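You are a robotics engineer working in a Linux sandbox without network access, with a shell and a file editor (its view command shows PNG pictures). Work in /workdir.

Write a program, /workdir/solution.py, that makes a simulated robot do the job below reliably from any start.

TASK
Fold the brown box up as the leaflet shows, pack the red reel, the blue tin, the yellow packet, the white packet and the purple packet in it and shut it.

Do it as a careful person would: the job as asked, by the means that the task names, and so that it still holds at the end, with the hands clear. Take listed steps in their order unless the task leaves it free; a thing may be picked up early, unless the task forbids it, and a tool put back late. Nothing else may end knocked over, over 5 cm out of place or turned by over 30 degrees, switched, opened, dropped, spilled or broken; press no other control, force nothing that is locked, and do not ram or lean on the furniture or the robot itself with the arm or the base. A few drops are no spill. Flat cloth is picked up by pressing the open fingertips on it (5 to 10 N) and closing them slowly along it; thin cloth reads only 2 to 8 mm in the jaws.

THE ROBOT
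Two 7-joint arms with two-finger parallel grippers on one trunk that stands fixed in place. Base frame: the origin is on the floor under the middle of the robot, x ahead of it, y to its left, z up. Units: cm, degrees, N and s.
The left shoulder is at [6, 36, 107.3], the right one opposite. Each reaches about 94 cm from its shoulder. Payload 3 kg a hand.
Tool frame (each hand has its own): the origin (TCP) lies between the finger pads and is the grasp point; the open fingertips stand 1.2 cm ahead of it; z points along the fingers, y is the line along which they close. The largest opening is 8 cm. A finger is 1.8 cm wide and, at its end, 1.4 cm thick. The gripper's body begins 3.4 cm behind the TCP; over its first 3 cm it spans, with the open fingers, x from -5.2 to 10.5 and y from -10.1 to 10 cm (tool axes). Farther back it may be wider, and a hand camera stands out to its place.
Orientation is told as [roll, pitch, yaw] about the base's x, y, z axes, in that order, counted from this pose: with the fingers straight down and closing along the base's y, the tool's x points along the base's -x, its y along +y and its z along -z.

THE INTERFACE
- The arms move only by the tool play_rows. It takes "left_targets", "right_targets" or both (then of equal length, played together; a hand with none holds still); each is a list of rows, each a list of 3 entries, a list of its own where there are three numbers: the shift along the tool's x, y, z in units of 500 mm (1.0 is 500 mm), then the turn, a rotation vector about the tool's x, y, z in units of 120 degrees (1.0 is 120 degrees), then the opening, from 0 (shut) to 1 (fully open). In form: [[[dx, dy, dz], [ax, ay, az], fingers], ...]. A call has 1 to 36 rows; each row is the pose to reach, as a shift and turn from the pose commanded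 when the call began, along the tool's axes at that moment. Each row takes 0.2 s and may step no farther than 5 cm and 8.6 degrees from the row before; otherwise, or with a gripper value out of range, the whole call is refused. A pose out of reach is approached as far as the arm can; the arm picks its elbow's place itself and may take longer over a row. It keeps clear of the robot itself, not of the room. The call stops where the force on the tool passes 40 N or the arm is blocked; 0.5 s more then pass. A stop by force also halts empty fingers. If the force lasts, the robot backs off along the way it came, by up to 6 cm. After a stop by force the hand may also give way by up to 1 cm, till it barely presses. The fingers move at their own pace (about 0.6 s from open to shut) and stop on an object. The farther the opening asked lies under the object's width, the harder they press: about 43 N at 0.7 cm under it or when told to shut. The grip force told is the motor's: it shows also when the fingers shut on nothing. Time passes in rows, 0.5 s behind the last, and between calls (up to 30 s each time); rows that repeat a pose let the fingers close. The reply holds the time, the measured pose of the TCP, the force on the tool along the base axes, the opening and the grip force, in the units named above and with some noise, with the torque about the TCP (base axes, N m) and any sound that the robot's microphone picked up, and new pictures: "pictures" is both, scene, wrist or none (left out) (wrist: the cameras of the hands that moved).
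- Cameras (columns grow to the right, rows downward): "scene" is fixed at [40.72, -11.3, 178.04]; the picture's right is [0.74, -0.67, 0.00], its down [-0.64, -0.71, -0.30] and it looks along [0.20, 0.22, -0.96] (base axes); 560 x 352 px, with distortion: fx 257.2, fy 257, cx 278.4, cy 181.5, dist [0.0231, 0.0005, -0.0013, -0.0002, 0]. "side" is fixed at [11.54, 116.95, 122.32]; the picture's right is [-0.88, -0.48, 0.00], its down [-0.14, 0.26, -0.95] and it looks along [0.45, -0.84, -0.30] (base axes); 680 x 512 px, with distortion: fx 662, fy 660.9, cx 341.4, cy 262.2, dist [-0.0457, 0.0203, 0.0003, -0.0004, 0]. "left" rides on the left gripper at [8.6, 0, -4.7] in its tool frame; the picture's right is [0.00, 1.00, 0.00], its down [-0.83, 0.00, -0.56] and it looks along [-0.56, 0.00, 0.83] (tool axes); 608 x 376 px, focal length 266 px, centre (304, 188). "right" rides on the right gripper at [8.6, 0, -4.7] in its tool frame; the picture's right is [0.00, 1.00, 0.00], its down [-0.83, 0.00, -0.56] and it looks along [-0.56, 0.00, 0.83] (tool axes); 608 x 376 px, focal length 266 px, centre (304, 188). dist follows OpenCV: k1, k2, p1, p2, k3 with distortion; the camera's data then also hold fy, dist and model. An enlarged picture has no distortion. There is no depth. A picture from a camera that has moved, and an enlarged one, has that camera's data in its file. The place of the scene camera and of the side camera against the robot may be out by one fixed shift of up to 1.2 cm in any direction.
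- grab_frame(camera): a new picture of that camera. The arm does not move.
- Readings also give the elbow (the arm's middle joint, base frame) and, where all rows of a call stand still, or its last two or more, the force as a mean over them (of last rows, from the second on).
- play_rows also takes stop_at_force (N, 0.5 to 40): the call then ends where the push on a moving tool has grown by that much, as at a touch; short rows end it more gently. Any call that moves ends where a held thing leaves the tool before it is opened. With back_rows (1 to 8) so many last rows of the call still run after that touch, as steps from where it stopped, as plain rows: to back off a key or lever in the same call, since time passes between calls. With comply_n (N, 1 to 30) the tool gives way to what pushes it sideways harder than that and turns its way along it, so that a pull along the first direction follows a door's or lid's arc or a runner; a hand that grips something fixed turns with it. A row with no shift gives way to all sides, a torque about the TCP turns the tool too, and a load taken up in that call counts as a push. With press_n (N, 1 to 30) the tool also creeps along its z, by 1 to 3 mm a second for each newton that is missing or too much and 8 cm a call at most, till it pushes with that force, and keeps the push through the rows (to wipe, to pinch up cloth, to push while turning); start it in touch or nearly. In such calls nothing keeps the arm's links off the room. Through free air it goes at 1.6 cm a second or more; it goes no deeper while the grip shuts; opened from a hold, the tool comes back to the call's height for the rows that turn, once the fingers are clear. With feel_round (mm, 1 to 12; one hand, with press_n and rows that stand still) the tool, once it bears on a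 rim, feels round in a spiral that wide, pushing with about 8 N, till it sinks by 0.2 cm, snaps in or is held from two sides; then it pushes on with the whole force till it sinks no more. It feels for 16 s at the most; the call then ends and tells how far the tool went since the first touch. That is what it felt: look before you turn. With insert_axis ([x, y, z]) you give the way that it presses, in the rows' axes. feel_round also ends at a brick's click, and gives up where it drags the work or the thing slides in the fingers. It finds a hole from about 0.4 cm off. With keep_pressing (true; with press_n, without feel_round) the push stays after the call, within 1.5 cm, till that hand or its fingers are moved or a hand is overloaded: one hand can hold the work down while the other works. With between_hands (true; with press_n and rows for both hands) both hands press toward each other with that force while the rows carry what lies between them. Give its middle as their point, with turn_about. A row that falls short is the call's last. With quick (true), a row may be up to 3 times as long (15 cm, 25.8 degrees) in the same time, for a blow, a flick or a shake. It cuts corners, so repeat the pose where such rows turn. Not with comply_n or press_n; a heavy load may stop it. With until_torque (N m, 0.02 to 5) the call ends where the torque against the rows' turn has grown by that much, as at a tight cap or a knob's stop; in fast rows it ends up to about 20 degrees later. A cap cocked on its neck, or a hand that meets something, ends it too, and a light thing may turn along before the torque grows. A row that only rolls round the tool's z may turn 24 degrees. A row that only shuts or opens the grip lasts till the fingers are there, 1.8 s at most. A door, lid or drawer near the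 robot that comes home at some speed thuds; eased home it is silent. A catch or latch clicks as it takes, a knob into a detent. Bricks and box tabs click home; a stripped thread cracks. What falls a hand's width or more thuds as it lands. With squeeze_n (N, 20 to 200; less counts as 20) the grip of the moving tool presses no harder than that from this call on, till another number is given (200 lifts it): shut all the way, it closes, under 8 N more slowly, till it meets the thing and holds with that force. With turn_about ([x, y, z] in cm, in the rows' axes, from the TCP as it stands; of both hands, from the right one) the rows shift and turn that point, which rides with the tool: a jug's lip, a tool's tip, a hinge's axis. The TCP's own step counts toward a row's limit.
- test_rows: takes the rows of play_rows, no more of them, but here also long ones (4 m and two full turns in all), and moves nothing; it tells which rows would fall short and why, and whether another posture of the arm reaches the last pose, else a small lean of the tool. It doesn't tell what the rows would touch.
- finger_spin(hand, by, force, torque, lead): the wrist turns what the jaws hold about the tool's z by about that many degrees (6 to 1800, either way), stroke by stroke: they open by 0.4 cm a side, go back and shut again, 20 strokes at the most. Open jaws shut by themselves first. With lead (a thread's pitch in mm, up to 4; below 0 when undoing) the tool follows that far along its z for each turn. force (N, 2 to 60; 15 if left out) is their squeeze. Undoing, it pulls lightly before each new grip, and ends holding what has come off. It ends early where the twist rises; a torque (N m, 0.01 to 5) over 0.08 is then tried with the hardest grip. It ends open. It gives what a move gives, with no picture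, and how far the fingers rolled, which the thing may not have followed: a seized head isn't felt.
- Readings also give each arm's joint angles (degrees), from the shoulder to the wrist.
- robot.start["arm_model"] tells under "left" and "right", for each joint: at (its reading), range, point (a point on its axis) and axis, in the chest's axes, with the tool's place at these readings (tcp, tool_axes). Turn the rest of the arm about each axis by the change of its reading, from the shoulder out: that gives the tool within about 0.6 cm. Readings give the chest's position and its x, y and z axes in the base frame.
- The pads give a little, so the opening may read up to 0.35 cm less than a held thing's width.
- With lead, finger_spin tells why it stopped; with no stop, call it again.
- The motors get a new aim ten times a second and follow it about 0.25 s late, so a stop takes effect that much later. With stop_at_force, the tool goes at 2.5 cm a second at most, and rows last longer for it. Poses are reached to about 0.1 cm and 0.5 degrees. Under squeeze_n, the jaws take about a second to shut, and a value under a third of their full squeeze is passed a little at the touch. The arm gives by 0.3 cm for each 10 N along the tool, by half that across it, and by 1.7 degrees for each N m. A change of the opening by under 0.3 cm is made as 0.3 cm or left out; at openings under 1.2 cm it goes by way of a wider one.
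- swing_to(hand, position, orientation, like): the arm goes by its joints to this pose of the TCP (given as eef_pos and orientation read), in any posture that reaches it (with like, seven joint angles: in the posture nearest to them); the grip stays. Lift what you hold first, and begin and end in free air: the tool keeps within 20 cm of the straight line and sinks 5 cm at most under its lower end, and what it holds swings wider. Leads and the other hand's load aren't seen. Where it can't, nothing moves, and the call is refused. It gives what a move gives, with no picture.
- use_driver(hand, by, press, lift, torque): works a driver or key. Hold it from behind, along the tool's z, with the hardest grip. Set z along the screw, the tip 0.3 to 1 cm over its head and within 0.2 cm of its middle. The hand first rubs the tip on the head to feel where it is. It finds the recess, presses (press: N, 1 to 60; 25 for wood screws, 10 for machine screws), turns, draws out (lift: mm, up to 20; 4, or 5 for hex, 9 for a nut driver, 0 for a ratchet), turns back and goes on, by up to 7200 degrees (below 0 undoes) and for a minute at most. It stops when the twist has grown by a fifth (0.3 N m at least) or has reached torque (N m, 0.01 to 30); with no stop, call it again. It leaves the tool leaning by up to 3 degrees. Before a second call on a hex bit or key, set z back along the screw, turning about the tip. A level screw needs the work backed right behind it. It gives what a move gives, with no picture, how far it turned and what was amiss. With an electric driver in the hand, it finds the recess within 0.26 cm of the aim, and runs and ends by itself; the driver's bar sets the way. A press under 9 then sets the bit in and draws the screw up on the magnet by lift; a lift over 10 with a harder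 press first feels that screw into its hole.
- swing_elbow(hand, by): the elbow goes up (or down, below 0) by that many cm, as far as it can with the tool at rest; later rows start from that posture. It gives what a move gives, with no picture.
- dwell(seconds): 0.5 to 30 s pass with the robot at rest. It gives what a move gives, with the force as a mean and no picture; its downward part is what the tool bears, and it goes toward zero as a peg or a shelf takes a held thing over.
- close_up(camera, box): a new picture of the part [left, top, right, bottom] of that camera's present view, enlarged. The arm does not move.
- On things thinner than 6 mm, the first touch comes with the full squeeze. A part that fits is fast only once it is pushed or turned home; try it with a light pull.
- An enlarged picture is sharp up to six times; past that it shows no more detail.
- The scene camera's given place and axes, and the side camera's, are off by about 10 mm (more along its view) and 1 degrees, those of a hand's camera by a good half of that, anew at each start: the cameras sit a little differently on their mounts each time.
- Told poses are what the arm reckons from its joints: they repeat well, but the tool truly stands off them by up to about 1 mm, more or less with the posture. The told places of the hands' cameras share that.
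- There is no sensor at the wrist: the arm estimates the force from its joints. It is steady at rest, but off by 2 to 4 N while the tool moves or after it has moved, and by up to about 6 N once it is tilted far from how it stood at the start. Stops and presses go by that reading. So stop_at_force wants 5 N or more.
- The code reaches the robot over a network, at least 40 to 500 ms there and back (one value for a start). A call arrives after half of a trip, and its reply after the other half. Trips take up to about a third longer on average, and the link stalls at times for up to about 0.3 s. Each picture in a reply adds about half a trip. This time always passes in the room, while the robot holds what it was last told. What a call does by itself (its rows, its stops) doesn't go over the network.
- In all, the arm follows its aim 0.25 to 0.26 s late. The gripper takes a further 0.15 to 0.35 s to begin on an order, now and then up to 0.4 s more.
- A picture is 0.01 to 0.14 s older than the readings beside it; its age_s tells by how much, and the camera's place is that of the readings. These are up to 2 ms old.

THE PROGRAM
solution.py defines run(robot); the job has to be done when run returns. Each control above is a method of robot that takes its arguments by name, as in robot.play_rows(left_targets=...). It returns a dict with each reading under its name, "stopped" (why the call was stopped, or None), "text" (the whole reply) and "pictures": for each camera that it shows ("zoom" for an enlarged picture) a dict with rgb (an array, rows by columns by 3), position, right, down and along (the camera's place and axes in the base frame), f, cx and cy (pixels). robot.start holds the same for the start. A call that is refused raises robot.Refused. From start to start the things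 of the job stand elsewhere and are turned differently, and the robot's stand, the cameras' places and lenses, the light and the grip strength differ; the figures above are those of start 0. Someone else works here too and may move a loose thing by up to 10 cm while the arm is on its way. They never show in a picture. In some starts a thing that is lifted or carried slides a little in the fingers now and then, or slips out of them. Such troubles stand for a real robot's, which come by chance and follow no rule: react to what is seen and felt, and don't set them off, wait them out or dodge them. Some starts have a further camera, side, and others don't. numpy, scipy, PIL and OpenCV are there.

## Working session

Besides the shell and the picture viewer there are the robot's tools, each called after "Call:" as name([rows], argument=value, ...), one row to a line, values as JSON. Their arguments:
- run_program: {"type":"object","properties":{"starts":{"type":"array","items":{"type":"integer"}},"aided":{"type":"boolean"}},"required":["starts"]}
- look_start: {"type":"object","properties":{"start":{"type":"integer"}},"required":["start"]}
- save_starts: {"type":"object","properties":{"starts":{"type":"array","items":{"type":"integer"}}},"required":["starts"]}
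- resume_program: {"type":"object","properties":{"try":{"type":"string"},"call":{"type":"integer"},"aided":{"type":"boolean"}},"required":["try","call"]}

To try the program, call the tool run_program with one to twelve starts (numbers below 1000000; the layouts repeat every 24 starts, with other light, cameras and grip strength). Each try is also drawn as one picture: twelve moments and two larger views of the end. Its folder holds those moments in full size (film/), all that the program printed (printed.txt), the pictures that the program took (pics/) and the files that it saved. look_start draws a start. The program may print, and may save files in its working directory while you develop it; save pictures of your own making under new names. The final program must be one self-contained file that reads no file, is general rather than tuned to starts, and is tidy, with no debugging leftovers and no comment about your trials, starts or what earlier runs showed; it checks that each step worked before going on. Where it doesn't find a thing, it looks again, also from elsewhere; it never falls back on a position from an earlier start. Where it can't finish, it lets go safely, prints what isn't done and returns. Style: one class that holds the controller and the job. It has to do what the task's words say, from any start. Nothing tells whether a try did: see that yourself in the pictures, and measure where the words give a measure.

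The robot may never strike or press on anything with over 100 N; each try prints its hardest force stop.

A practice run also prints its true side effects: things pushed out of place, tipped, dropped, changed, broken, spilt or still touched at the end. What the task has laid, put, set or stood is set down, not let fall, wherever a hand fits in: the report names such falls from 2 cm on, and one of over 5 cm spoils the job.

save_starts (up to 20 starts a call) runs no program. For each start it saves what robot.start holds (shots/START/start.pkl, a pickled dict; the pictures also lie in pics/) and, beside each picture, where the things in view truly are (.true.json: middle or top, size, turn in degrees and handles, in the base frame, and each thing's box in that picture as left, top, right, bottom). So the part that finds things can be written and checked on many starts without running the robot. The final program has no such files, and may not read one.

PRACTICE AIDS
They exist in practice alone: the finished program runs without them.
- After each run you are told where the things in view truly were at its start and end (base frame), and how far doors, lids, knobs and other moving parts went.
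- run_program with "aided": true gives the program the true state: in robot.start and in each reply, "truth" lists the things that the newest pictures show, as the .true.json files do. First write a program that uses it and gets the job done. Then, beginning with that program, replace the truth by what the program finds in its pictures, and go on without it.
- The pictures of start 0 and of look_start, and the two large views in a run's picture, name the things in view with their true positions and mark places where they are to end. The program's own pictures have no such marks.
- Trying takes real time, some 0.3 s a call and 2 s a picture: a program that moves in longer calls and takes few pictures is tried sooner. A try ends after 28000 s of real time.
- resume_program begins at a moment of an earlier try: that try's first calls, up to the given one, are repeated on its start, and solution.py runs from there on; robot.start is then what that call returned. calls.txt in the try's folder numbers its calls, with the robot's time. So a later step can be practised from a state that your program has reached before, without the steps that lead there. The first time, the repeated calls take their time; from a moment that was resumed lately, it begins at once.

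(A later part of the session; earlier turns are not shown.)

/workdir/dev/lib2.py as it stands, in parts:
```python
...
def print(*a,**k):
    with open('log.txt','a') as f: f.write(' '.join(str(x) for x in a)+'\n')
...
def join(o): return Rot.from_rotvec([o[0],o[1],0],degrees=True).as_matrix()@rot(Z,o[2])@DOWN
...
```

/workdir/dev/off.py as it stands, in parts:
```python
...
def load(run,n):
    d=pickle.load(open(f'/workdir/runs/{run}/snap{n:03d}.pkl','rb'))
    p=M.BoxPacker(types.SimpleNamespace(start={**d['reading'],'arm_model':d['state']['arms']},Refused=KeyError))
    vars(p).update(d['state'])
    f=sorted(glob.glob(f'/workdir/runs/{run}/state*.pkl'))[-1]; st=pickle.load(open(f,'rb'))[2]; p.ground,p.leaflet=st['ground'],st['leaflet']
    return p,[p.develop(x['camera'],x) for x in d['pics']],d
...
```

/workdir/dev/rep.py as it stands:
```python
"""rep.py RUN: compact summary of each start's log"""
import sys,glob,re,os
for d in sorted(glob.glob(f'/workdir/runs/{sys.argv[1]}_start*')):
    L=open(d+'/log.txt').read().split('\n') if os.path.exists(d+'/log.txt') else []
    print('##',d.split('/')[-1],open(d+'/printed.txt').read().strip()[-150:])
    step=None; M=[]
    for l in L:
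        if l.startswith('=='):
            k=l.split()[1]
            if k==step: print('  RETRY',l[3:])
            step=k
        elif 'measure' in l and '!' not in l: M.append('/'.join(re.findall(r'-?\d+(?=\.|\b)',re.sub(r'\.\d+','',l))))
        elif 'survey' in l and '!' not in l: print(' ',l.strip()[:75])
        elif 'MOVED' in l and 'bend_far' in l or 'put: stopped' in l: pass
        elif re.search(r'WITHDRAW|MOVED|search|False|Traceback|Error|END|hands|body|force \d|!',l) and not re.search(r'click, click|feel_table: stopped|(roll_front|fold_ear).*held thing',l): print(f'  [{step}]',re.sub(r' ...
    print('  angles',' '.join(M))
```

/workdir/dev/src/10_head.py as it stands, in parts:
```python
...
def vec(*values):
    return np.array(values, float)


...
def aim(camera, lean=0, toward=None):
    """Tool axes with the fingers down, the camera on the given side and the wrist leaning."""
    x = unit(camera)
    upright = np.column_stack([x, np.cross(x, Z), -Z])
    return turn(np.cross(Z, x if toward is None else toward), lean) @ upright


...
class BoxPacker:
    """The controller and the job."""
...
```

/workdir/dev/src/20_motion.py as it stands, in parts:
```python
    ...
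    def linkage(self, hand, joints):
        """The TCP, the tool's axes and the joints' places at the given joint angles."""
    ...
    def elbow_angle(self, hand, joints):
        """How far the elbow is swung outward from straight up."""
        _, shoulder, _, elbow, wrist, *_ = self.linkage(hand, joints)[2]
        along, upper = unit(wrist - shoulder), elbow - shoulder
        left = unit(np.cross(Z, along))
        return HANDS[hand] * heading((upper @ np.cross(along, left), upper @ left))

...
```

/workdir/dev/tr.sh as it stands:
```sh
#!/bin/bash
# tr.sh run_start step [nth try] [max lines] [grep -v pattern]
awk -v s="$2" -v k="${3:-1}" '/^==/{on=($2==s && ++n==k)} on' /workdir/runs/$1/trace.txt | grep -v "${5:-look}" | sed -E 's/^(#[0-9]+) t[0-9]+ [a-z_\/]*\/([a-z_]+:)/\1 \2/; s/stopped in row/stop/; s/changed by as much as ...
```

Call:
run_program(starts=[42,43,44,45,46,47], aided=true)

```text
start 42: the program ran to its end; ended at 1291 s after 492 calls; force stops 1, the hardest at 40 N; side effects: none; picture: runs/076_start42/film.png
truly, at the start (base frame, cm): brown box middle [62.7, -2.3, 74.1], turned 174.0 degrees; red reel middle [55.1, 31.9, 74.9], turned 101.0 degrees; brown box inside top [62.7, -2.5, 74.3], turned 174.0 degrees; blue tin middle [82.2, 17.5, 74.9], turned 138.0 degrees; yellow packet middle [85.5, 4.7, 74.9], turned -98.0 degrees; white packet middle [63.6, -46.1, 74.8], turned -78.0 degrees; purple packet middle [74.8, -43.0, 74.9], turned 38.0 degrees; brown box right front ear middle [51.1, 10.2, 74.1], turned to -0.0 degrees (shut 90.0, open 0.0); brown box right lid wing middle [48.7, -23.5, 74.1], turned to 0.0 degrees (shut 90.0, open 0.0); brown box lid middle [60.4, -24.3, 74.1], turned to 0.0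 degrees (shut 90.0, open 0.0); brown box wall top middle [64.2, 11.9, 74.1], turned to -0.0 degrees (shut 90.0, open 0.0); brown box inner wall middle [64.5, 14.8, 74.1], turned to -0.0 degrees (shut 90.0, open 0.0); brown box lid flap middle [59.3, -34.6, 74.1], turned to 0.0 degrees (shut 90.0, open 0.0); brown box front wall middle [63.8, 9.0, 74.1], turned to -0.0 degrees (shut 90.0, open 0.0); brown box right side middle [49.9, -1.0, 74.1], turned to 0.0 degrees (shut 90.0, open 0.0); brown box right back ear middle [48.8, -12.2, 74.1], turned to 0.0 degrees (shut 90.0, open 0.0)
truly, at the end (base frame, cm): brown box middle [57.9, 2.5, 74.1], turned -180.0 degrees; red reel middle [62.2, -1.8, 75.2], turned 61.0 degrees; brown box inside top [57.9, 2.3, 74.3], turned -180.0 degrees; blue tin middle [53.7, -1.6, 75.2], turned 98.0 degrees; yellow packet middle [53.0, 5.1, 75.2], turned -88.0 degrees; white packet middle [57.9, 4.3, 75.1], turned 91.0 degrees; purple packet middle [63.2, 5.4, 75.2], turned 91.0 degrees; brown box wall top middle [57.9, 10.9, 79.5], turned to 89.7 degrees (shut 90.0, open 0.0); brown box front wall middle [57.8, 11.2, 76.8], turned to 89.5 degrees (shut 90.0, open 0.0); brown box inner wall middle [57.9, 10.5, 76.8], turned to 89.5 degrees (shut 90.0, open 0.0); brown box lid flap middle [57.9, 10.0, 76.6], turned to 85.2 degrees (shut 90.0, open 0.0); brown box left front ear middle [65.1, 10.9, 76.8], turned to 89.6 degrees (shut 90.0, open 0.0); brown box right front ear middle [50.7, 10.8, 76.8], turned to 89.6 degrees (shut 90.0, open 0.0); brown box lid middle [57.9, 1.8, 79.1], turned to 94.5 degrees (shut 90.0, open 0.0); brown box left lid wing middle [67.3, 2.1, 77.1], turned to 96.3 degrees (shut 90.0, open 0.0); brown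 box left side middle [68.0, 2.5, 76.8], turned to 90.1 degrees (shut 90.0, open 0.0)
truly, parts that move: brown box right front ear turns from 90 (shut) to 0 (open) degrees: -0 at the start, -25 to 146.2 on the way, 89.6 at the end; brown box right lid wing turns from 90 (shut) to 0 (open) degrees: 0 at the start, 0 to 158.5 on the way, 93.8 at the end; brown box lid turns from 90 (shut) to 0 (open) degrees: 0 at the start, -1.8 to 94.5 on the way, 94.5 at the end; brown box wall top turns from 90 (shut) to 0 (open) degrees: -0 at the start, -0 to 98.2 on the way, 89.7 at the end; brown box inner wall turns from 90 (shut) to 0 (open) degrees: -0 at the start, -0 to 109.2 on the way, 89.5 at the end; brown box lid flap turns from 90 (shut) to 0 (open) degrees: 0 at the start, 0 to 135.4 on the way, 85.2 at the end; brown box front wall turns from 90 (shut) to 0 (open) degrees: -0 at the start, -15.7 to 90.6 on the way, 89.5 at the end; brown box right side turns from 90 (shut) to 0 (open) degrees: 0 at the start, 0 to 145.3 on the way, 90.5 at the end
The box is folded, packed and shut.

start 43: the program ran to its end; ended at 1145 s after 481 calls; force stops 0; side effects: none; picture: runs/076_start43/film.png
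truly, at the start (base frame, cm): brown box middle [68.7, 11.1, 74.1], turned -173.0 degrees; red reel middle [78.9, 48.0, 74.9], turned -12.0 degrees; brown box inside top [68.7, 10.9, 74.3], turned -173.0 degrees; blue tin middle [56.2, 37.2, 74.9], turned 103.0 degrees; yellow packet middle [76.1, 37.1, 74.9], turned -162.0 degrees; white packet middle [64.5, -31.9, 74.8], turned 27.0 degrees; purple packet middle [76.2, -37.1, 74.9], turned 115.0 degrees; brown box lid middle [71.2, -10.9, 74.1], turned to 0.0 degrees (shut 90.0, open 0.0); brown box right lid wing middle [59.6, -12.6, 74.1], turned to 0.0 degrees (shut 90.0, open 0.0); brown box lid flap middle [72.4, -21.2, 74.1], turned to 0.0 degrees (shut 90.0, open 0.0); brown box back wall middle [70.0, -0.2, 74.1], turned to -0.0 degrees (shut 90.0, open 0.0); brown box right back ear middle [57.3, -1.5, 74.1], turned to 0.0 degrees (shut 90.0, open 0.0); brown box left lid wing middle [83.0, -9.9, 74.1], turned to 0.0 degrees (shut 90.0, open 0.0); brown box left back ear middle [82.7, 1.4, 74.1], turned to 0.0 degrees (shut 90.0, open 0.0); brown box right front ear middle [54.7, 20.8, 74.1], turned to -0.0 degrees (shut 90.0, open 0.0); brown box right side middle [56.0, 9.6, 74.1], turned to 0.0 degrees (shut 90.0, open 0.0)
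truly, at the end (base frame, cm): brown box middle [58.1, 3.5, 74.1], turned 180.0 degrees; red reel middle [62.5, -0.7, 75.2], turned -91.0 degrees; brown box inside top [58.1, 3.3, 74.3], turned 180.0 degrees; blue tin middle [54.0, -0.8, 75.2], turned 63.0 degrees; yellow packet middle [52.9, 6.2, 75.2], turned 90.0 degrees; white packet middle [58.2, 5.3, 75.1], turned 90.0 degrees; purple packet middle [63.3, 6.3, 75.2], turned 91.0 degrees; brown box wall top middle [58.1, 11.9, 79.5], turned to 90.0 degrees (shut 90.0, open 0.0); brown box front wall middle [58.1, 12.2, 76.8], turned to 89.5 degrees (shut 90.0, open 0.0); brown box inner wall middle [58.1, 11.5, 76.8], turned to 89.2 degrees (shut 90.0, open 0.0); brown box lid flap middle [58.1, 11.0, 76.7], turned to 85.6 degrees (shut 90.0, open 0.0); brown box left front ear middle [65.3, 11.8, 76.8], turned to 89.6 degrees (shut 90.0, open 0.0); brown box right front ear middle [51.0, 11.9, 76.8], turned to 89.6 degrees (shut 90.0, open 0.0); brown box lid middle [58.1, 2.8, 79.2], turned to 94.2 degrees (shut 90.0, open 0.0); brown box left lid wing middle [67.6, 3.1, 77.1], turned to 95.5 degrees (shut 90.0, open 0.0); brown box left side middle [68.3, 3.5, 76.8], turned to 90.2 degrees (shut 90.0, open 0.0)
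truly, parts that move: brown box lid turns from 90 (shut) to 0 (open) degrees: 0 at the start, -1.7 to 94.2 on the way, 94.2 at the end; brown box right lid wing turns from 90 (shut) to 0 (open) degrees: 0 at the start, 0 to 159.9 on the way, 94.1 at the end; brown box lid flap turns from 90 (shut) to 0 (open) degrees: 0 at the start, 0 to 137 on the way, 85.6 at the end; brown box back wall turns from 90 (shut) to 0 (open) degrees: -0 at the start, -0 to 91 on the way, 87.4 at the end; brown box right back ear turns from 90 (shut) to 0 (open) degrees: 0 at the start, -23.7 to 163.8 on the way, 90.2 at the end; brown box left lid wing turns from 90 (shut) to 0 (open) degrees: 0 at the start, 0 to 162.3 on the way, 95.5 at the end; brown box left back ear turns from 90 (shut) to 0 (open) degrees: 0 at the start, -25.9 to 161.8 on the way, 95.1 at the end; brown box right front ear turns from 90 (shut) to 0 (open) degrees: -0 at the start, -23.7 to 146.1 on the way, 89.6 at the end
The box is folded, packed and shut.

start 44: the program ran to its end; ended at 1145 s after 447 calls; force stops 0; side effects: none; picture: runs/076_start44/film.png
truly, at the start (base frame, cm): brown box middle [66.7, 13.3, 74.1], turned 167.0 degrees; red reel middle [63.2, 48.9, 74.9], turned 116.0 degrees; brown box inside top [66.7, 13.2, 74.3], turned 167.0 degrees; blue tin middle [89.3, 33.4, 74.9], turned -5.0 degrees; yellow packet middle [73.2, 39.0, 74.9], turned 140.0 degrees; white packet middle [59.9, -29.2, 74.8], turned -32.0 degrees; purple packet middle [74.8, -35.4, 74.9], turned -86.0 degrees; brown box lid flap middle [59.2, -18.3, 74.1], turned to 0.0 degrees (shut 90.0, open 0.0); brown box right lid wing middle [50.1, -5.8, 74.1], turned to 0.0 degrees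 (shut 90.0, open 0.0); brown box right front ear middle [56.9, 27.2, 74.1], turned to -0.0 degrees (shut 90.0, open 0.0); brown box lid middle [61.6, -8.2, 74.1], turned to 0.0 degrees (shut 90.0, open 0.0); brown box inner wall middle [70.7, 30.1, 74.1], turned to -0.0 degrees (shut 90.0, open 0.0); brown box wall top middle [70.0, 27.2, 74.1], turned to -0.0 degrees (shut 90.0, open 0.0); brown box front wall middle [69.4, 24.3, 74.1], turned to -0.0 degrees (shut 90.0, open 0.0); brown box right back ear middle [51.7, 5.3, 74.1], turned to 0.0 degrees (shut 90.0, open 0.0); brown box right side middle [54.3, 16.3, 74.1], turned to 0.0 degrees (shut 90.0, open 0.0)
truly, at the end (base frame, cm): brown box middle [58.1, 2.7, 74.1], turned -180.0 degrees; red reel middle [62.5, -1.6, 75.2], turned 76.0 degrees; brown box inside top [58.1, 2.5, 74.3], turned -180.0 degrees; blue tin middle [54.2, -1.5, 75.2], turned -45.0 degrees; yellow packet middle [52.9, 5.4, 75.2], turned 91.0 degrees; white packet middle [58.1, 4.3, 75.1], turned 91.0 degrees; purple packet middle [63.4, 5.7, 75.2], turned -89.0 degrees; brown box wall top middle [58.1, 11.1, 79.5], turned to 90.1 degrees (shut 90.0, open 0.0); brown box front wall middle [58.1, 11.4, 76.8], turned to 89.5 degrees (shut 90.0, open 0.0); brown box inner wall middle [58.1, 10.7, 76.8], turned to 89.1 degrees (shut 90.0, open 0.0); brown box lid flap middle [58.1, 10.2, 76.7], turned to 85.6 degrees (shut 90.0, open 0.0); brown box left front ear middle [65.3, 11.1, 76.8], turned to 89.6 degrees (shut 90.0, open 0.0); brown box right front ear middle [50.9, 11.0, 76.8], turned to 89.6 degrees (shut 90.0, open 0.0); brown box lid middle [58.1, 2.0, 79.2], turned to 94.2 degrees (shut 90.0, open 0.0); brown box left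 lid wing middle [67.6, 2.3, 77.1], turned to 95.9 degrees (shut 90.0, open 0.0); brown box left side middle [68.3, 2.7, 76.8], turned to 90.4 degrees (shut 90.0, open 0.0)
truly, parts that move: brown box lid flap turns from 90 (shut) to 0 (open) degrees: 0 at the start, 0 to 133.7 on the way, 85.6 at the end; brown box right lid wing turns from 90 (shut) to 0 (open) degrees: 0 at the start, 0 to 160.3 on the way, 94.5 at the end; brown box right front ear turns from 90 (shut) to 0 (open) degrees: -0 at the start, -23.3 to 144.3 on the way, 89.6 at the end; brown box lid turns from 90 (shut) to 0 (open) degrees: 0 at the start, -1.8 to 94.2 on the way, 94.2 at the end; brown box inner wall turns from 90 (shut) to 0 (open) degrees: -0 at the start, -0 to 105.9 on the way, 89.1 at the end; brown box wall top turns from 90 (shut) to 0 (open) degrees: -0 at the start, -0 to 98.4 on the way, 90.1 at the end; brown box front wall turns from 90 (shut) to 0 (open) degrees: -0 at the start, -0 to 90.7 on the way, 89.5 at the end; brown box right back ear turns from 90 (shut) to 0 (open) degrees: 0 at the start, -23.3 to 164.1 on the way, 90.4 at the end
The box is folded, packed and shut.

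start 45: the program ran to its end; ended at 1327 s after 481 calls; force stops 1, the hardest at 42 N; side effects: none; picture: runs/076_start45/film.png
truly, at the start (base frame, cm): brown box middle [67.0, -5.5, 74.1], turned 163.0 degrees; red reel middle [54.5, 26.5, 74.9], turned 51.0 degrees; brown box inside top [67.0, -5.7, 74.3], turned 163.0 degrees; blue tin middle [64.4, 41.1, 74.9], turned -53.0 degrees; yellow packet middle [71.1, 26.5, 74.9], turned 125.0 degrees; white packet middle [88.0, -49.8, 74.8], turned 175.0 degrees; purple packet middle [85.3, -36.7, 74.9], turned -93.0 degrees; brown box right front ear middle [57.9, 8.9, 74.1], turned to -0.0 degrees (shut 90.0, open 0.0); brown box right side middle [54.7, -1.9, 74.1], turned to 0.0 degrees (shut 90.0, open 0.0); brown box inner wall middle [71.9, 11.0, 74.1], turned to -0.0 degrees (shut 90.0, open 0.0); brown box wall top middle [71.1, 8.2, 74.1], turned to -0.0 degrees (shut 90.0, open 0.0); brown box front wall middle [70.2, 5.3, 74.1], turned to -0.0 degrees (shut 90.0, open 0.0); brown box right back ear middle [51.5, -12.7, 74.1], turned to 0.0 degrees (shut 90.0, open 0.0)
truly, at the end (base frame, cm): brown box middle [58.2, 2.6, 74.1], turned -180.0 degrees; red reel middle [62.3, -1.5, 75.2], turned 11.0 degrees; brown box inside top [58.2, 2.5, 74.3], turned -180.0 degrees; blue tin middle [53.9, -1.5, 75.2], turned -92.0 degrees; yellow packet middle [52.9, 5.4, 75.2], turned 90.0 degrees; white packet middle [58.2, 4.5, 75.1], turned -89.0 degrees; purple packet middle [63.4, 5.6, 75.2], turned -89.0 degrees; brown box wall top middle [58.1, 11.0, 79.5], turned to 90.0 degrees (shut 90.0, open 0.0); brown box front wall middle [58.1, 11.3, 76.8], turned to 89.5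 degrees (shut 90.0, open 0.0); brown box inner wall middle [58.1, 10.6, 76.8], turned to 89.3 degrees (shut 90.0, open 0.0); brown box lid flap middle [58.1, 10.2, 76.7], turned to 85.6 degrees (shut 90.0, open 0.0); brown box left front ear middle [65.3, 11.0, 76.8], turned to 89.6 degrees (shut 90.0, open 0.0); brown box right front ear middle [50.9, 11.0, 76.8], turned to 89.6 degrees (shut 90.0, open 0.0); brown box lid middle [58.2, 1.9, 79.2], turned to 94.2 degrees (shut 90.0, open 0.0); brown box left lid wing middle [67.7, 2.2, 77.1], turned to 96.1 degrees (shut 90.0, open 0.0); brown box left side middle [68.3, 2.7, 76.8], turned to 90.4 degrees (shut 90.0, open 0.0)
truly, parts that move: brown box right front ear turns from 90 (shut) to 0 (open) degrees: -0 at the start, -24.3 to 143.5 on the way, 89.6 at the end; brown box right side turns from 90 (shut) to 0 (open) degrees: 0 at the start, 0 to 145 on the way, 90.1 at the end; brown box inner wall turns from 90 (shut) to 0 (open) degrees: -0 at the start, -0 to 108.9 on the way, 89.3 at the end; brown box wall top turns from 90 (shut) to 0 (open) degrees: -0 at the start, -0 to 98.1 on the way, 90 at the end; brown box front wall turns from 90 (shut) to 0 (open) degrees: -0 at the start, -0.7 to 90.7 on the way, 89.5 at the end; brown box right back ear turns from 90 (shut) to 0 (open) degrees: 0 at the start, -24.2 to 161.3 on the way, 90.7 at the end; brown box lid flap turns from 90 (shut) to 0 (open) degrees: 0 at the start, 0 to 136.7 on the way, 85.6 at the end; brown box back wall turns from 90 (shut) to 0 (open) degrees: -0 at the start, -0 to 90.7 on the way, 87.9 at the end
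The box is folded, packed and shut.

start 46: the program ran to its end; ended at 1342 s after 469 calls; force stops 1, the hardest at 40 N; side effects: none; picture: runs/076_start46/film.png
truly, at the start (base frame, cm): brown box middle [67.5, -12.2, 74.1], turned -168.0 degrees; red reel middle [77.7, 18.5, 74.9], turned 175.0 degrees; brown box inside top [67.6, -12.4, 74.3], turned -168.0 degrees; blue tin middle [62.8, 26.7, 74.9], turned 33.0 degrees; yellow packet middle [87.2, 18.4, 74.9], turned 137.0 degrees; white packet middle [60.9, -56.9, 74.8], turned -155.0 degrees; purple packet middle [90.9, -61.5, 74.9], turned 32.0 degrees; brown box inner wall middle [64.0, 4.6, 74.1], turned to -0.0 degrees (shut 90.0, open 0.0); brown box wall top middle [64.6, 1.8, 74.1], turned to -0.0 degrees (shut 90.0, open 0.0); brown box front wall middle [65.2, -1.1, 74.1], turned to -0.0 degrees (shut 90.0, open 0.0); brown box left front ear middle [77.8, 1.4, 74.1], turned to -0.0 degrees (shut 90.0, open 0.0); brown box right back ear middle [57.3, -25.9, 74.1], turned to 0.0 degrees (shut 90.0, open 0.0); brown box right lid wing middle [60.7, -36.6, 74.1], turned to 0.0 degrees (shut 90.0, open 0.0); brown box right side middle [55.0, -14.9, 74.1], turned to 0.0 degrees (shut 90.0, open 0.0); brown box right front ear middle [52.7, -3.9, 74.1], turned to -0.0 degrees (shut 90.0, open 0.0); brown box left side middle [80.1, -9.6, 74.1], turned to 0.0 degrees (shut 90.0, open 0.0)
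truly, at the end (base frame, cm): brown box middle [63.1, 2.6, 74.1], turned -180.0 degrees; red reel middle [67.5, -1.6, 75.2], turned 135.0 degrees; brown box inside top [63.1, 2.4, 74.3], turned -180.0 degrees; blue tin middle [59.0, -1.6, 75.2], turned -7.0 degrees; yellow packet middle [57.9, 5.5, 75.2], turned 90.0 degrees; white packet middle [63.0, 4.3, 75.1], turned -89.0 degrees; purple packet middle [68.5, 5.5, 75.2], turned 91.0 degrees; brown box wall top middle [63.0, 10.9, 79.5], turned to 89.7 degrees (shut 90.0, open 0.0); brown box front wall middle [63.0, 11.2, 76.8], turned to 89.5 degrees (shut 90.0, open 0.0); brown box inner wall middle [63.0, 10.5, 76.8], turned to 89.5 degrees (shut 90.0, open 0.0); brown box lid flap middle [63.0, 10.1, 76.6], turned to 85.3 degrees (shut 90.0, open 0.0); brown box left front ear middle [70.2, 10.9, 76.8], turned to 89.6 degrees (shut 90.0, open 0.0); brown box right front ear middle [55.9, 10.9, 76.7], turned to 89.6 degrees (shut 90.0, open 0.0); brown box lid middle [63.1, 1.9, 79.1], turned to 94.5 degrees (shut 90.0, open 0.0); brown box left lid wing middle [72.6, 2.2, 77.1], turned to 95.6 degrees (shut 90.0, open 0.0); brown box left side middle [73.2, 2.6, 76.8], turned to 90.3 degrees (shut 90.0, open 0.0)
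truly, parts that move: brown box inner wall turns from 90 (shut) to 0 (open) degrees: -0 at the start, -0 to 109.3 on the way, 89.5 at the end; brown box wall top turns from 90 (shut) to 0 (open) degrees: -0 at the start, -0 to 97.9 on the way, 89.7 at the end; brown box front wall turns from 90 (shut) to 0 (open) degrees: -0 at the start, -0.3 to 90.6 on the way, 89.5 at the end; brown box left front ear turns from 90 (shut) to 0 (open) degrees: -0 at the start, -26.5 to 143.9 on the way, 89.6 at the end; brown box right back ear turns from 90 (shut) to 0 (open) degrees: 0 at the start, -24.5 to 163.6 on the way, 90.2 at the end; brown box right lid wing turns from 90 (shut) to 0 (open) degrees: 0 at the start, 0 to 159.9 on the way, 94.7 at the end; brown box right side turns from 90 (shut) to 0 (open) degrees: 0 at the start, 0 to 145.1 on the way, 91.2 at the end; brown box right front ear turns from 90 (shut) to 0 (open) degrees: -0 at the start, -24.6 to 144.4 on the way, 89.6 at the end
The box is folded, packed and shut.

start 47: the program ran to its end; ended at 1174 s after 481 calls; force stops 1, the hardest at 40 N; side effects: none; picture: runs/076_start47/film.png
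truly, at the start (base frame, cm): brown box middle [61.7, -8.8, 74.1], turned -172.0 degrees; red reel middle [67.3, 26.2, 74.9], turned 8.0 degrees; brown box inside top [61.7, -9.0, 74.3], turned -172.0 degrees; blue tin middle [57.7, 16.1, 74.9], turned 78.0 degrees; yellow packet middle [79.2, 10.1, 74.9], turned -65.0 degrees; white packet middle [54.3, -53.6, 74.8], turned -151.0 degrees; purple packet middle [82.5, -48.5, 74.9], turned 34.0 degrees; brown box inner wall middle [59.3, 8.2, 74.1], turned to -0.0 degrees (shut 90.0, open 0.0); brown box wall top middle [59.7, 5.3, 74.1], turned to -0.0 degrees (shut 90.0, open 0.0); brown box front wall middle [60.1, 2.4, 74.1], turned to -0.0 degrees (shut 90.0, open 0.0); brown box right front ear middle [47.4, 0.6, 74.1], turned to -0.0 degrees (shut 90.0, open 0.0); brown box left front ear middle [72.8, 4.0, 74.1], turned to -0.0 degrees (shut 90.0, open 0.0); brown box right lid wing middle [53.1, -32.7, 74.1], turned to 0.0 degrees (shut 90.0, open 0.0); brown box lid flap middle [66.1, -41.0, 74.1], turned to 0.0 degrees (shut 90.0, open 0.0); brown box lid middle [64.7, -30.8, 74.1], turned to 0.0 degrees (shut 90.0, open 0.0); brown box right back ear middle [50.5, -21.7, 74.1], turned to 0.0 degrees (shut 90.0, open 0.0)
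truly, at the end (base frame, cm): brown box middle [58.1, 2.6, 74.1], turned -179.0 degrees; red reel middle [62.5, -1.4, 75.2], turned -31.0 degrees; brown box inside top [58.1, 2.4, 74.3], turned -179.0 degrees; blue tin middle [54.1, -1.7, 75.2], turned 40.0 degrees; yellow packet middle [52.9, 5.2, 75.2], turned -88.0 degrees; white packet middle [58.2, 4.2, 75.1], turned -87.0 degrees; purple packet middle [63.5, 5.5, 75.2], turned 92.0 degrees; brown box wall top middle [57.9, 10.9, 79.5], turned to 89.7 degrees (shut 90.0, open 0.0); brown box front wall middle [57.9, 11.3, 76.8], turned to 89.5 degrees (shut 90.0, open 0.0); brown box inner wall middle [57.9, 10.6, 76.8], turned to 89.5 degrees (shut 90.0, open 0.0); brown box left front ear middle [65.1, 11.1, 76.8], turned to 89.6 degrees (shut 90.0, open 0.0); brown box lid flap middle [57.9, 10.1, 76.6], turned to 85.3 degrees (shut 90.0, open 0.0); brown box right front ear middle [50.7, 10.8, 76.8], turned to 89.6 degrees (shut 90.0, open 0.0); brown box lid middle [58.1, 1.9, 79.1], turned to 94.5 degrees (shut 90.0, open 0.0); brown box left lid wing middle [67.6, 2.4, 77.1], turned to 95.9 degrees (shut 90.0, open 0.0); brown box left side middle [68.2, 2.8, 76.8], turned to 90.0 degrees (shut 90.0, open 0.0)
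truly, parts that move: brown box inner wall turns from 90 (shut) to 0 (open) degrees: -0 at the start, -0 to 105.7 on the way, 89.5 at the end; brown box wall top turns from 90 (shut) to 0 (open) degrees: -0 at the start, -0 to 98.5 on the way, 89.7 at the end; brown box front wall turns from 90 (shut) to 0 (open) degrees: -0 at the start, -0.7 to 90.6 on the way, 89.5 at the end; brown box right front ear turns from 90 (shut) to 0 (open) degrees: -0 at the start, -25 to 144.4 on the way, 89.6 at the end; brown box left front ear turns from 90 (shut) to 0 (open) degrees: -0 at the start, -25.1 to 142.9 on the way, 89.6 at the end; brown box right lid wing turns from 90 (shut) to 0 (open) degrees: 0 at the start, 0 to 160.1 on the way, 94.3 at the end; brown box lid flap turns from 90 (shut) to 0 (open) degrees: 0 at the start, 0 to 134.2 on the way, 85.3 at the end; brown box lid turns from 90 (shut) to 0 (open) degrees: 0 at the start, -1.7 to 94.5 on the way, 94.5 at the end
The box is folded, packed and shut.
```

```bash
cd /workdir && python3 dev/rep.py 076 | grep -v "force 3[4-7]"
```

```text
## 076_start42 The box is folded, packed and shut.
  #23 t39 survey [ 62.77  -2.2  174.  ] table 74.01 edge 46.15 n[1806] [62.8,
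  [5] #137 force 39 in fold_ear
  [5] #138 MOVED brown box [51.1, 0.8, 74.7] -> [53.9, -1.5, 74.2] in fold_ear
  [5] #138 ! fold_ear: stopped in row 3 (left hand): passed its limit at 40 N
  [5] #141 WITHDRAW a hand was stopped ['attempt', 'f', 'fold', 'fold_ear', 'go', 'move']
  RETRY 5 fold the near front ear (call 145, t 360)
  [9] #264 force 38 in fold_wing/crease/bend_far
  [19] END call 492 t 1289
  angles 84/84 84 84/85 12/16 84/85 92 96 92/89 96/96 92/93 76/78 36 88/91 92/94
## 076_start43 The box is folded, packed and shut.
  #23 t36 survey [ 68.72  11.11 186.54] table 74.00 edge 46.13 n[1816] [68.7,
  [16] #371 ! pack/bring/park/spread_elbow/swing: the right wrist leant on something, up to 109 N | stopped (right hand): the arm was blocked
  [16] #375 ! pack/bring/pick/home_in/travel: the right wrist leant on something, up to 8 N
  [16] #376 ! pack/bring/pick/home_in/travel: the right wrist leant on something, up to 5 N
  [16] #382 ! pack/bring/put: the right wrist leant on something, up to 15 N | stopped in row 14 (right hand): the arm was blocked
  [16] #385 WITHDRAW a hand was stopped ['pack', 'bring', 'put', 'go', 'move']
  [16] #386 ! pack/withdraw/withdraw: stopped in row 6 (left hand): changed by as much as was asked
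  [16] search red reel
  [19] END call 481 t 1145
  angles 84/84 80 84/83 80/84 92 96 92/89 96/95 92/94 80/79 36 92/90 92/94
## 076_start44 The box is folded, packed and shut.
  #23 t37 survey [ 66.81  13.32 166.58] table 74.02 edge 46.16 n[1729] [66.8,
  [19] END call 447 t 1144
  angles 84/84 80 84/83 84/84 92 92 92/89 96/96 92/94 76/77 36 92/91 92/94
## 076_start45 The box is folded, packed and shut.
  #22 t41 survey [ 67.08  -5.42 163.46] table 74.04 edge 46.25 n[1878] [67.0,
  [3] #106 ! fold_side/crease: stopped in row 4 (right hand): passed its limit at 42 N
  [3] #109 WITHDRAW a hand was stopped ['f', 'fold', 'fold_side', 'crease', 'go', 'move']
  [3] #111 ! withdraw/withdraw/lift: left hand out of reach: row 4 (row 4: the arm would meet the other arm; short by 1.0 cm and 0.0 degrees)
  RETRY 3 fold the near side (call 113, t 301)
  [19] END call 480 t 1325
  angles 88/85 76 84 84/84 80/79 92 92 96/89 96/96 92/94 72/79 36 88/91 92/94
## 076_start46 The box is folded, packed and shut.
  #23 t44 survey [ 67.59 -12.23 191.82] table 74.00 edge 51.14 n[1731] [67.6,
  [8] #215 ! roll_front/latch_front: stopped in row 2 (left hand): passed its limit at 40 N
  [19] END call 469 t 1340
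  angles 84/85 84 84/83 84/84 92 92 96/89 96/95 92/94 76/78 36 92/91 92/94
## 076_start47 The box is folded, packed and shut.
  #23 t37 survey [ 61.69  -8.84 187.82] table 74.05 edge 46.19 n[1844] [61.7,
  [3] #109 ! fold_side/crease: stopped in row 4 (right hand): passed its limit at 40 N
  [3] #112 WITHDRAW a hand was stopped ['f', 'fold', 'fold_side', 'crease', 'go', 'move']
  [3] #114 ! withdraw/withdraw/lift: left hand out of reach: row 4 (row 4: the arm would meet the other arm; short by 0.6 cm and 0.0 degrees)
  RETRY 3 fold the near side (call 116, t 276)
  [19] END call 481 t 1174
  angles 84/84 72 84 84/83 84/84 92 92 96/89 92/96 92/94 76/77 36 92/91 92/94
```

```bash
cd /workdir && grep -E "^#3(5[89]|6[0-9]|7[0-9]|8[0-9]|9[0-2]) " runs/076_start43/trace.txt | sed -E 's/ t[0-9]+ / /; s/-0([, ])/0\1/g' | cut -c1-175; ls runs/076_start43/pics | awk -F_ '$1>=370 && $1<=375'; sed -n 369,373p runs/076_start43/calls.txt | cut -c1-300
```

```text
#358 bring/put:1278 R(0.1,-1.8,3.6) F1,1,-1 w6.4 e61 
#359 bring/put:1279 R(0.1,-1.8,1.1) F1,0,1 w6.4 e60 
#360 bring/put/grip:1281 R(0.1,-1.8,1.1) F1,0,1 w7.2 e60 B50.6,1.9,74.1,180,0 
#361 bring/put/lift:1282 R(0.1,-1.8,10.8) F1,1,0 w7.2 e61 
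#362 look/look/travel:321 L(-2.0,-15.7,24.6) F-1,-1,0 w7.8 e2 R(-2.1,30.3,24.8) F0,0,-2 w7.8 e52 
#363 look/look/travel/spread_elbow/swing:367 L(-2.0,-15.6,24.8) F-2,1,-1 w7.8 e30 
#364 look/look/travel:328 L(-1.9,-15.5,20.9) F-2,-1,1 w7.8 e29 R(-2.0,30.3,20.8) F0,0,-1 w7.8 e51 
#370 bring/park:703 R(16.5,59.9,27.1) F1,0,-1 w7.8 e58 
#371 bring/park/spread_elbow/swing:367 R(32.8,51.0,24.2) F1,-5,1 w7.8 e0  ! the right wrist leant on something, up to 109 N | stopped (right hand)
#375 bring/pick/home_in/travel:321 L(-28.4,-46.3,24.8) F-1,0,0 w7.8 e40  ! the right wrist leant on something, up to 8 N
#376 bring/pick/home_in/travel:328 L(-28.4,-46.3,8.8) F-1,0,1 w7.8 e40  ! the right wrist leant on something, up to 5 N
#378 bring/pick:1250 L(-28.2,-46.0,2.8) F-2,0,1 w7.8 e39 
#379 bring/pick:1251 L(-28.2,-46.0,0.9) F0,-1,1 w7.8 e41 
#380 bring/pick:1253 L(-28.2,-46.0,0.9) F0,-1,1 w5.1 e41 
#381 bring/pick/lift:1255 L(-28.2,-46.0,3.4) F1,0,0 w5.1 e40 
#382 bring/put:1276 L(-12.2,-22.2,3.6) F0,1,0 w5.1 e40  ! the right wrist leant on something, up to 15 N | stopped in row 14 (ri
#386 withdraw/withdraw:1328 L(-12.2,-22.2,0.9) F0,2,0 w5.1 e40  ! stopped in row 6 (left hand): changed by as much as was asked
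#387 withdraw/withdraw/grip:1331 L(-12.3,-22.3,0.9) F0,2,0 w6.1 e40 
#388 withdraw/withdraw/lift:1332 L(-12.2,-22.3,10.7) F-1,0,0 w6.1 e39 
#389 withdraw/withdraw/grip:1331 R(32.8,51.0,24.2) F1,-3,0 w7.8 e1 
#390 withdraw/withdraw/lift:1332 R(32.8,51.0,24.2) F1,-3,0 w7.8 e1 
#391 search_item/search_item/park:703 L(16.4,-56.3,27.2) F-1,0,-1 w7.8 e59 R(16.6,59.9,27.1) F1,-2,-1 w7.8 e-28 
#392 search_item/search_item/park/spread_elbow/swing:367 L(16.6,-56.1,27.1) F1,0,-1 w7.8 e28 
371_right.json
371_right.png
369 895.2 s grab_frame
370 900.5 s play_rows
371 904.3 s swing_to
372 904.4 s grab_frame
373 904.5 s grab_frame
```

```bash
cd /workdir && cat > /tmp/q.py <<'E'
import pickle,glob,numpy as np,sys
np.set_printoptions(suppress=True,linewidth=200,precision=0)
for f in sorted(glob.glob('runs/076_start43/snap*.pkl')):
    d=pickle.load(open(f,'rb')); r=d['reading']
    if 760<r['t']<1000: print(f[-11:],r['t'],d['where'][-28:],np.array(r['right_joint angles']),np.array(r['right_eef_pos']),np.array(r['left_joint angles']))
print(d['state']['arms']['right']['range'],d['state']['arms']['right']['point'])
E
python3 /tmp/q.py; cat runs/07[356]*/trace.txt | grep "swing:" | sed -E 's/^#[0-9]+ t[0-9]+ //; s/swing:[0-9]+ (.).*/\1/' | awk '{n=split($1,a,"/"); print a[n-3]"/"a[n-2]"/"a[n-1]"/"a[n]}' | sort | uniq -c | sort -rn | head -20; ls runs/076_start43/pics | tail -n +1 | grep -E "^37[0-9].*png"
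```

```text
snap028.pkl 780.5 pack/look/look/snap [-87.  29.  97. 139. -38.  52. -53.] [ 53. -29.  96.] [-64.  39.  90. 132. -47.  59. -36.]
snap029.pkl 780.5 pack/snap [-87.  29.  97. 139. -38.  52. -53.] [ 53. -29.  96.] [-64.  39.  90. 132. -47.  59. -36.]
snap030.pkl 799.1 pack/bring/pick/home_in/snap [-42.  62.  56.  86. -55.  62. -94.] [ 76. -37.  84.] [  3. -40. -40. 155. -28.  60.  15.]
snap031.pkl 838.9 pack/look/look/snap [-84.  40.  96. 138. -48.  58. -47.] [ 53. -29.  96.] [-64.  28.  88. 133. -37.  52. -42.]
snap032.pkl 838.9 pack/snap [-84.  40.  96. 138. -48.  58. -47.] [ 53. -29.  96.] [-64.  28.  88. 133. -37.  52. -42.]
snap033.pkl 856.4 pack/bring/pick/home_in/snap [-72.  56.  70. 122. -67.  58. -79.] [ 61. -40.  84.] [  2. -40. -40. 155. -28.  60.  15.]
snap034.pkl 894.3 pack/look/look/snap [-82.  50.  96. 136. -56.  66. -41.] [ 53. -29.  96.] [-64.  28.  88. 133. -37.  52. -42.]
snap035.pkl 894.3 pack/snap [-82.  50.  96. 136. -56.  66. -41.] [ 53. -29.  96.] [-64.  28.  88. 133. -37.  52. -42.]
snap036.pkl 911.0 pack/bring/pick/home_in/snap [-101.    1.   49.  145.    3.  111.   25.] [ 18. -50.  98.] [-40.  62.  47.  74. -46.  63. -39.]
snap037.pkl 946.9 search_item/search_item/snap [  2. -40. -40. 155. -28.  60.  15.] [ 34. -58. 102.] [  2. -40. -40. 155. -28.  60.  16.]
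snap038.pkl 959.8 pack/bring/pick/home_in/snap [  2. -40. -40. 155. -28.  60.  15.] [ 34. -58. 102.] [-40.  41.  52. 118. -48.  45.  -8.]
snap039.pkl 993.5 pack/look/look/snap [-87.  29.  96. 139. -38.  51. -54.] [ 53. -28.  96.] [-64.  34.  89. 132. -43.  56. -38.]
snap040.pkl 993.5 pack/snap [-87.  29.  96. 139. -38.  51. -54.] [ 53. -28.  96.] [-64.  34.  89. 132. -43.  56. -38.]
[[-164.0, 164.0], [-99.0, 99.0], [-164.0, 164.0], [6.0, 174.0], [-164.0, 164.0], [-33.0, 179.0], [-209.0, 119.0]] [[6.0, -36.0, 0.0], [6.0, -36.0, 0.0], [16.75, -32.92, 29.56], [23.97, -30.18, 26.65], [58.9, -16.96, 14.49], [58.9, -16.96, 14.49], [67.1, -13.79, 3.79]]
    110 look/travel/spread_elbow/R
     96 look/travel/spread_elbow/L
     37 /park/spread_elbow/R
     30 /travel/spread_elbow/L
     28 stow/park/spread_elbow/R
     26 /park/spread_elbow/L
     21 /travel/spread_elbow/R
     19 bring/park/spread_elbow/R
     16 crease/travel/spread_elbow/L
     13 stow/park/spread_elbow/L
     13 home_in/travel/spread_elbow/L
     12 drag/travel/spread_elbow/R
     12 crease/travel/spread_elbow/R
     12 bring/park/spread_elbow/L
     11 bend_far/travel/spread_elbow/L
     10 home_in/travel/spread_elbow/R
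     10 feel_table/travel/spread_elbow/R
      7 feel_table/travel/spread_elbow/L
      7 drag/travel/spread_elbow/L
      4 search_item/park/spread_elbow/R
371_right.png
```

```bash
cd /workdir && cat > /tmp/q.py <<'E'
import pickle,glob,numpy as np,sys
exec(''.join(open(f).read() for f in sorted(glob.glob('dev/src/*.py'))))
np.set_printoptions(suppress=True,linewidth=200,precision=0)
class R: start=pickle.load(open('shots/19/start.pkl','rb'))
b=BoxPacker(R)
def ik(h,p,A,e,seed):
    lo,hi=np.transpose(b.arms[h]['range'])
    def m(j):
        t,T,_=b.linkage(h,j); return [*(t-p),*(Rotation.from_matrix(T@A.T).as_rotvec(degrees=True)/2),(b.elbow_angle(h,j)-e)/10]
    r=least_squares(m,np.clip(seed,lo+3,hi-3),bounds=(lo+1,hi-1)); return r.x,round(r.cost,2)
h='right'; A=aim(vec(-1,.6,0)); p=vec(34,-58,102.3)
q0,c=ik(h,p,A,58,[-130,50,120,150,-50,70,0]); print('start',q0,c)
lo,hi=np.transpose(b.arms[h]['range'])
def m(j):
    t,T,_=b.linkage(h,j); return [*(t-p),*(Rotation.from_matrix(T@A.T).as_rotvec(degrees=True)/2),(b.elbow_angle(h,j)-30)/10]
r=least_squares(m,np.clip([-40,40,70,q0[3],-45,*q0[5:]],lo+6,hi-6),bounds=(lo+5,hi-5),max_nfev=40); print('like',r.x,r.cost)
for s in (0,.25,.5,.75,1): q=q0+s*(r.x-q0); t,T,_=b.linkage(h,q); print(q,t,T[:,2]*10)
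for p in ((44,-56,102.3),(48,-56,102.3),(46,-60,102.3),(50,-58,102.3),(48,-58,108)):
    print(p,*[ik(h,vec(*p),A,e,[-110,40,110,140,-40,60,0])[0] for e in (15,30,55)])
E
python3 /tmp/q.py; python3 -c "
import json;d=json.load(open('/workdir/runs/076_start43/pics/371_right.json'));print(d)" | cut -c1-400
```

```text
start [-153.   61.  121.  152.  -50.   77.   33.] 0.0
like [  4. -41. -42. 155. -30.  61.  17.] 4.289813857121147e-28
[-153.   61.  121.  152.  -50.   77.   33.] [ 34. -58. 102.] [  0.   0. -10.]
[-114.   35.   80.  153.  -45.   73.   29.] [ 28. -50.  83.] [-6.  1. -8.]
[-74.  10.  40. 154. -40.  69.  25.] [ 22. -57.  84.] [-8. -1. -6.]
[-35. -15.  -1. 154. -35.  65.  21.] [ 27. -62.  96.] [-5. -2. -8.]
[  4. -41. -42. 155. -30.  61.  17.] [ 34. -58. 102.] [  0.   0. -10.]
(44, -56, 102.3) [-163.   23.  136.  144.  -19.   55.   18.] [-147.   32.  122.  143.  -32.   60.   28.] [-130.   54.  111.  140.  -51.   74.   42.]
(48, -56, 102.3) [-152.   18.  128.  138.  -17.   54.   19.] [-133.   30.  112.  136.  -32.   60.   30.] [-121.   52.  106.  134.  -52.   75.   44.]
(46, -60, 102.3) [-156.   17.  127.  138.  -17.   54.   13.] [-138.   30.  111.  136.  -32.   60.   24.] [-126.   52.  106.  134.  -52.   75.   39.]
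(50, -58, 102.3) [-139.   15.  114.  133.  -17.   55.   17.] [-126.   29.  104.  132.  -33.   60.   29.] [-117.   52.  102.  129.  -53.   75.   42.]
(48, -58, 108) [-159.   19.  135.  131.  -15.   63.   15.] [-139.   30.  118.  130.  -28.   68.   26.] [-123.   51.  111.  128.  -47.   81.   40.]
{'position': [80.62, -44.52, 88.61], 'right': [-0.8652, -0.5014, 0.0016], 'down': [-0.4141, 0.7162, 0.5617], 'along': [-0.2828, 0.4853, -0.8273], 'f': 266.2, 'cx': 304.0, 'cy': 188.0, 'age_s': 0.029}
```

```bash
cd /workdir; W=150 dev/tr.sh 076_start44 3 1 12 | tail -n +3; W=150 dev/tr.sh 076_start44 2 1 40 | tail -n 7; W=170 dev/tr.sh 076_start42 4 1 14 xx| tail -n 3;  W=170 dev/tr.sh 076_start42 5 1 9; grep -B3 -A2 "== 5" runs/076_start42/log.txt | head -8 | cut -c1-200; grep -B3 -A1 "passed its" runs/076_start46/trace.txt | cut -c1-150
```

```text
#98 travel:328 L(17.9,0.0,3.1) F0,-1,1 w3.1 e32 R(-4.5,0.9,1.2) F2,-1,0 w7.9 e51 
#99 t246 crease:1011 R(-4.6,0.9,0.4) F6,4,19 w7.9 e51 
#100 t254 crease:1012 L(8.0,0.1,3.2) F2,-1,2 w3.1 e31 B50.7,2.1,74.1,178,0 rBaEa=-3 rSi=129
#101 t256 crease:1012 L(6.8,0.2,2.5) F13,-1,3 w3.1 e33 B51.0,2.1,74.1,178,0 rBaEa=-18 rFrEa=-18 rSi=144
#102 wait:1015 L(6.7,0.2,2.5) F9,0,3 w3.1 e33 R(-5.0,0.8,0.3) F-6,-1,14 w7.9 e51 rBaEa=-23 rFrEa=-23
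#103 t264 crease:1017 L(12.3,0.1,3.9) F0,-1,1 w3.1 e31 B50.9,2.1,74.1,178,0 rBaEa=-10 rFrEa=-10 rSi=84
#104 t267 crease:1019 L(13.0,0.0,11.1) F-1,0,-1 w3.1 e20 R(-4.5,1.0,10.9) F1,-1,0 w7.9 e50 B50.8,2.0,74.1,178,0 
#86 travel:321 L(0.9,1.0,10.8) F-1,0,0 w7.8 e24 R(-17.1,5.0,10.9) F1,0,0 w3.1 e55 
#87 travel:328 L(0.8,1.0,1.1) F-1,0,0 w7.8 e26 R(-17.1,4.9,2.9) F2,-2,-1 w3.1 e56 
#88 t214 crease:1011 L(0.8,1.1,0.4) F4,-6,23 w7.8 e26 
#89 t221 crease:1012 R(-6.7,5.1,2.7) F-11,-3,3 w3.0 e61 B50.4,2.0,74.1,178,0 BaWa=3 lBaEa=-18 lFrEa=-18 lSi=144
#90 wait:1015 L(1.0,1.2,0.4) F9,-4,22 w7.8 e27 R(-6.6,5.1,2.6) F-8,-3,2 w3.0 e61 lBaEa=-24 lFrEa=-24
#91 t229 crease:1017 R(-12.4,5.0,4.2) F2,-2,0 w3.1 e57 B50.5,2.0,74.1,178,0 lBaEa=-10 lFrEa=-10 lSi=84
#92 t232 crease:1019 L(0.8,1.0,10.8) F-1,1,-1 w7.8 e24 R(-13.2,5.0,10.9) F2,-3,-1 w3.1 e57 
#127 t327 fold_ear:1067 L(-10.8,-10.7,6.7) F1,1,0 w4.5 e49 lFrEa=85 lSi=84
#128 t330 fold_ear:1068 L(-10.8,-10.7,10.8) F1,0,1 w4.5 e49 R(-0.0,7.0,10.8) F-1,0,1 w7.9 e35 
#129 travel:321 L(-1.6,-15.6,20.7) F-1,0,0 w7.8 e31 R(-2.4,30.4,20.7) F0,1,4 w7.9 e24 
== 5 fold the near front ear
#133 t339 travel:321 L(15.0,-11.7,10.8) F0,1,0 w1.5 e25 R(-0.0,7.1,10.7) F1,1,3 w7.9 e34 
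#134 t341 travel:328 L(15.0,-11.8,7.8) F0,0,1 w1.5 e19 R(0.0,7.0,0.9) F0,1,4 w7.9 e36 
#135 t344 fold_ear:1059 R(-0.0,6.9,0.4) F3,7,20 w7.9 e36 
#136 t346 fold_ear:1060 L(15.1,-11.8,3.3) F1,1,0 w1.5 e10 
#137 t349 fold_ear:1061 L(9.4,-9.6,3.6) F20,-28,10 w4.2 e21 B51.1,0.8,74.7,178,4 BaWa=4 FrWa=-16 InWa=3 rFrEa=40 rSi=110 WaTo=9
#138 t350 fold_ear:1063 L(9.0,-9.1,3.6) F0,1,0 w3.3 e23 B53.9,-1.5,74.2,168,0 BaWa=3 FrWa=-2 rFrEa=17 rSi=86 WaTo=0 ! stop 3 (left hand): passed its limit at 40 N 
#142 grip:1331 L(9.1,-9.0,3.6) F-1,1,0 w6.3 e23 B54.0,-1.5,74.2,168,0 
#143 lift:1332 L(9.0,-9.1,10.9) F1,1,0 w6.3 e34 
== 4 fold the far front ear (call 116, t 296)
  #132 t334 look [ 50.31   1.93 178.99] n[266, 266] [50.3, 1.9, 74.1] 179.0 0 lFrEa=85
   measure far front ear 84 85.2
== 5 fold the near front ear (call 132, t 334)
   #137 force 39 in fold_ear
   #138 MOVED brown box [51.1, 0.8, 74.7] -> [53.9, -1.5, 74.2] in fold_ear
   #138 ! fold_ear: stopped in row 3 (left hand): passed its limit at 40 N 
  #141 WITHDRAW a hand was stopped ['attempt', 'f', 'fold', 'fold_ear', 'go', 'move']
#212 t595 latch_front:1136 L(3.2,-8.1,1.6) F-1,5,4 w2.2 e10 B55.6,1.8,74.2,177,0 InWa=72 WaTo=91
#213 t599 latch_front:1137 L(3.1,-8.1,1.5) F7,0,29 w2.2 e10 B55.6,1.8,74.1,177,0 
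#214 t602 latch_front/grip:1138 L(3.1,-8.0,1.6) F-1,2,3 w3.0 e10 B55.7,1.7,74.2,177,0 InWa=74 WaTo=84
#215 t603 latch_front:1139 L(3.2,-8.1,1.0) F-2,2,0 w3.0 e9 InWa=72 WaTo=90 ! stopped in row 2 (left hand): passed its limit at 40 N 
#219 t608 latch_front:1140 L(3.1,-8.2,1.0) F8,-3,27 w3.0 e9 
```

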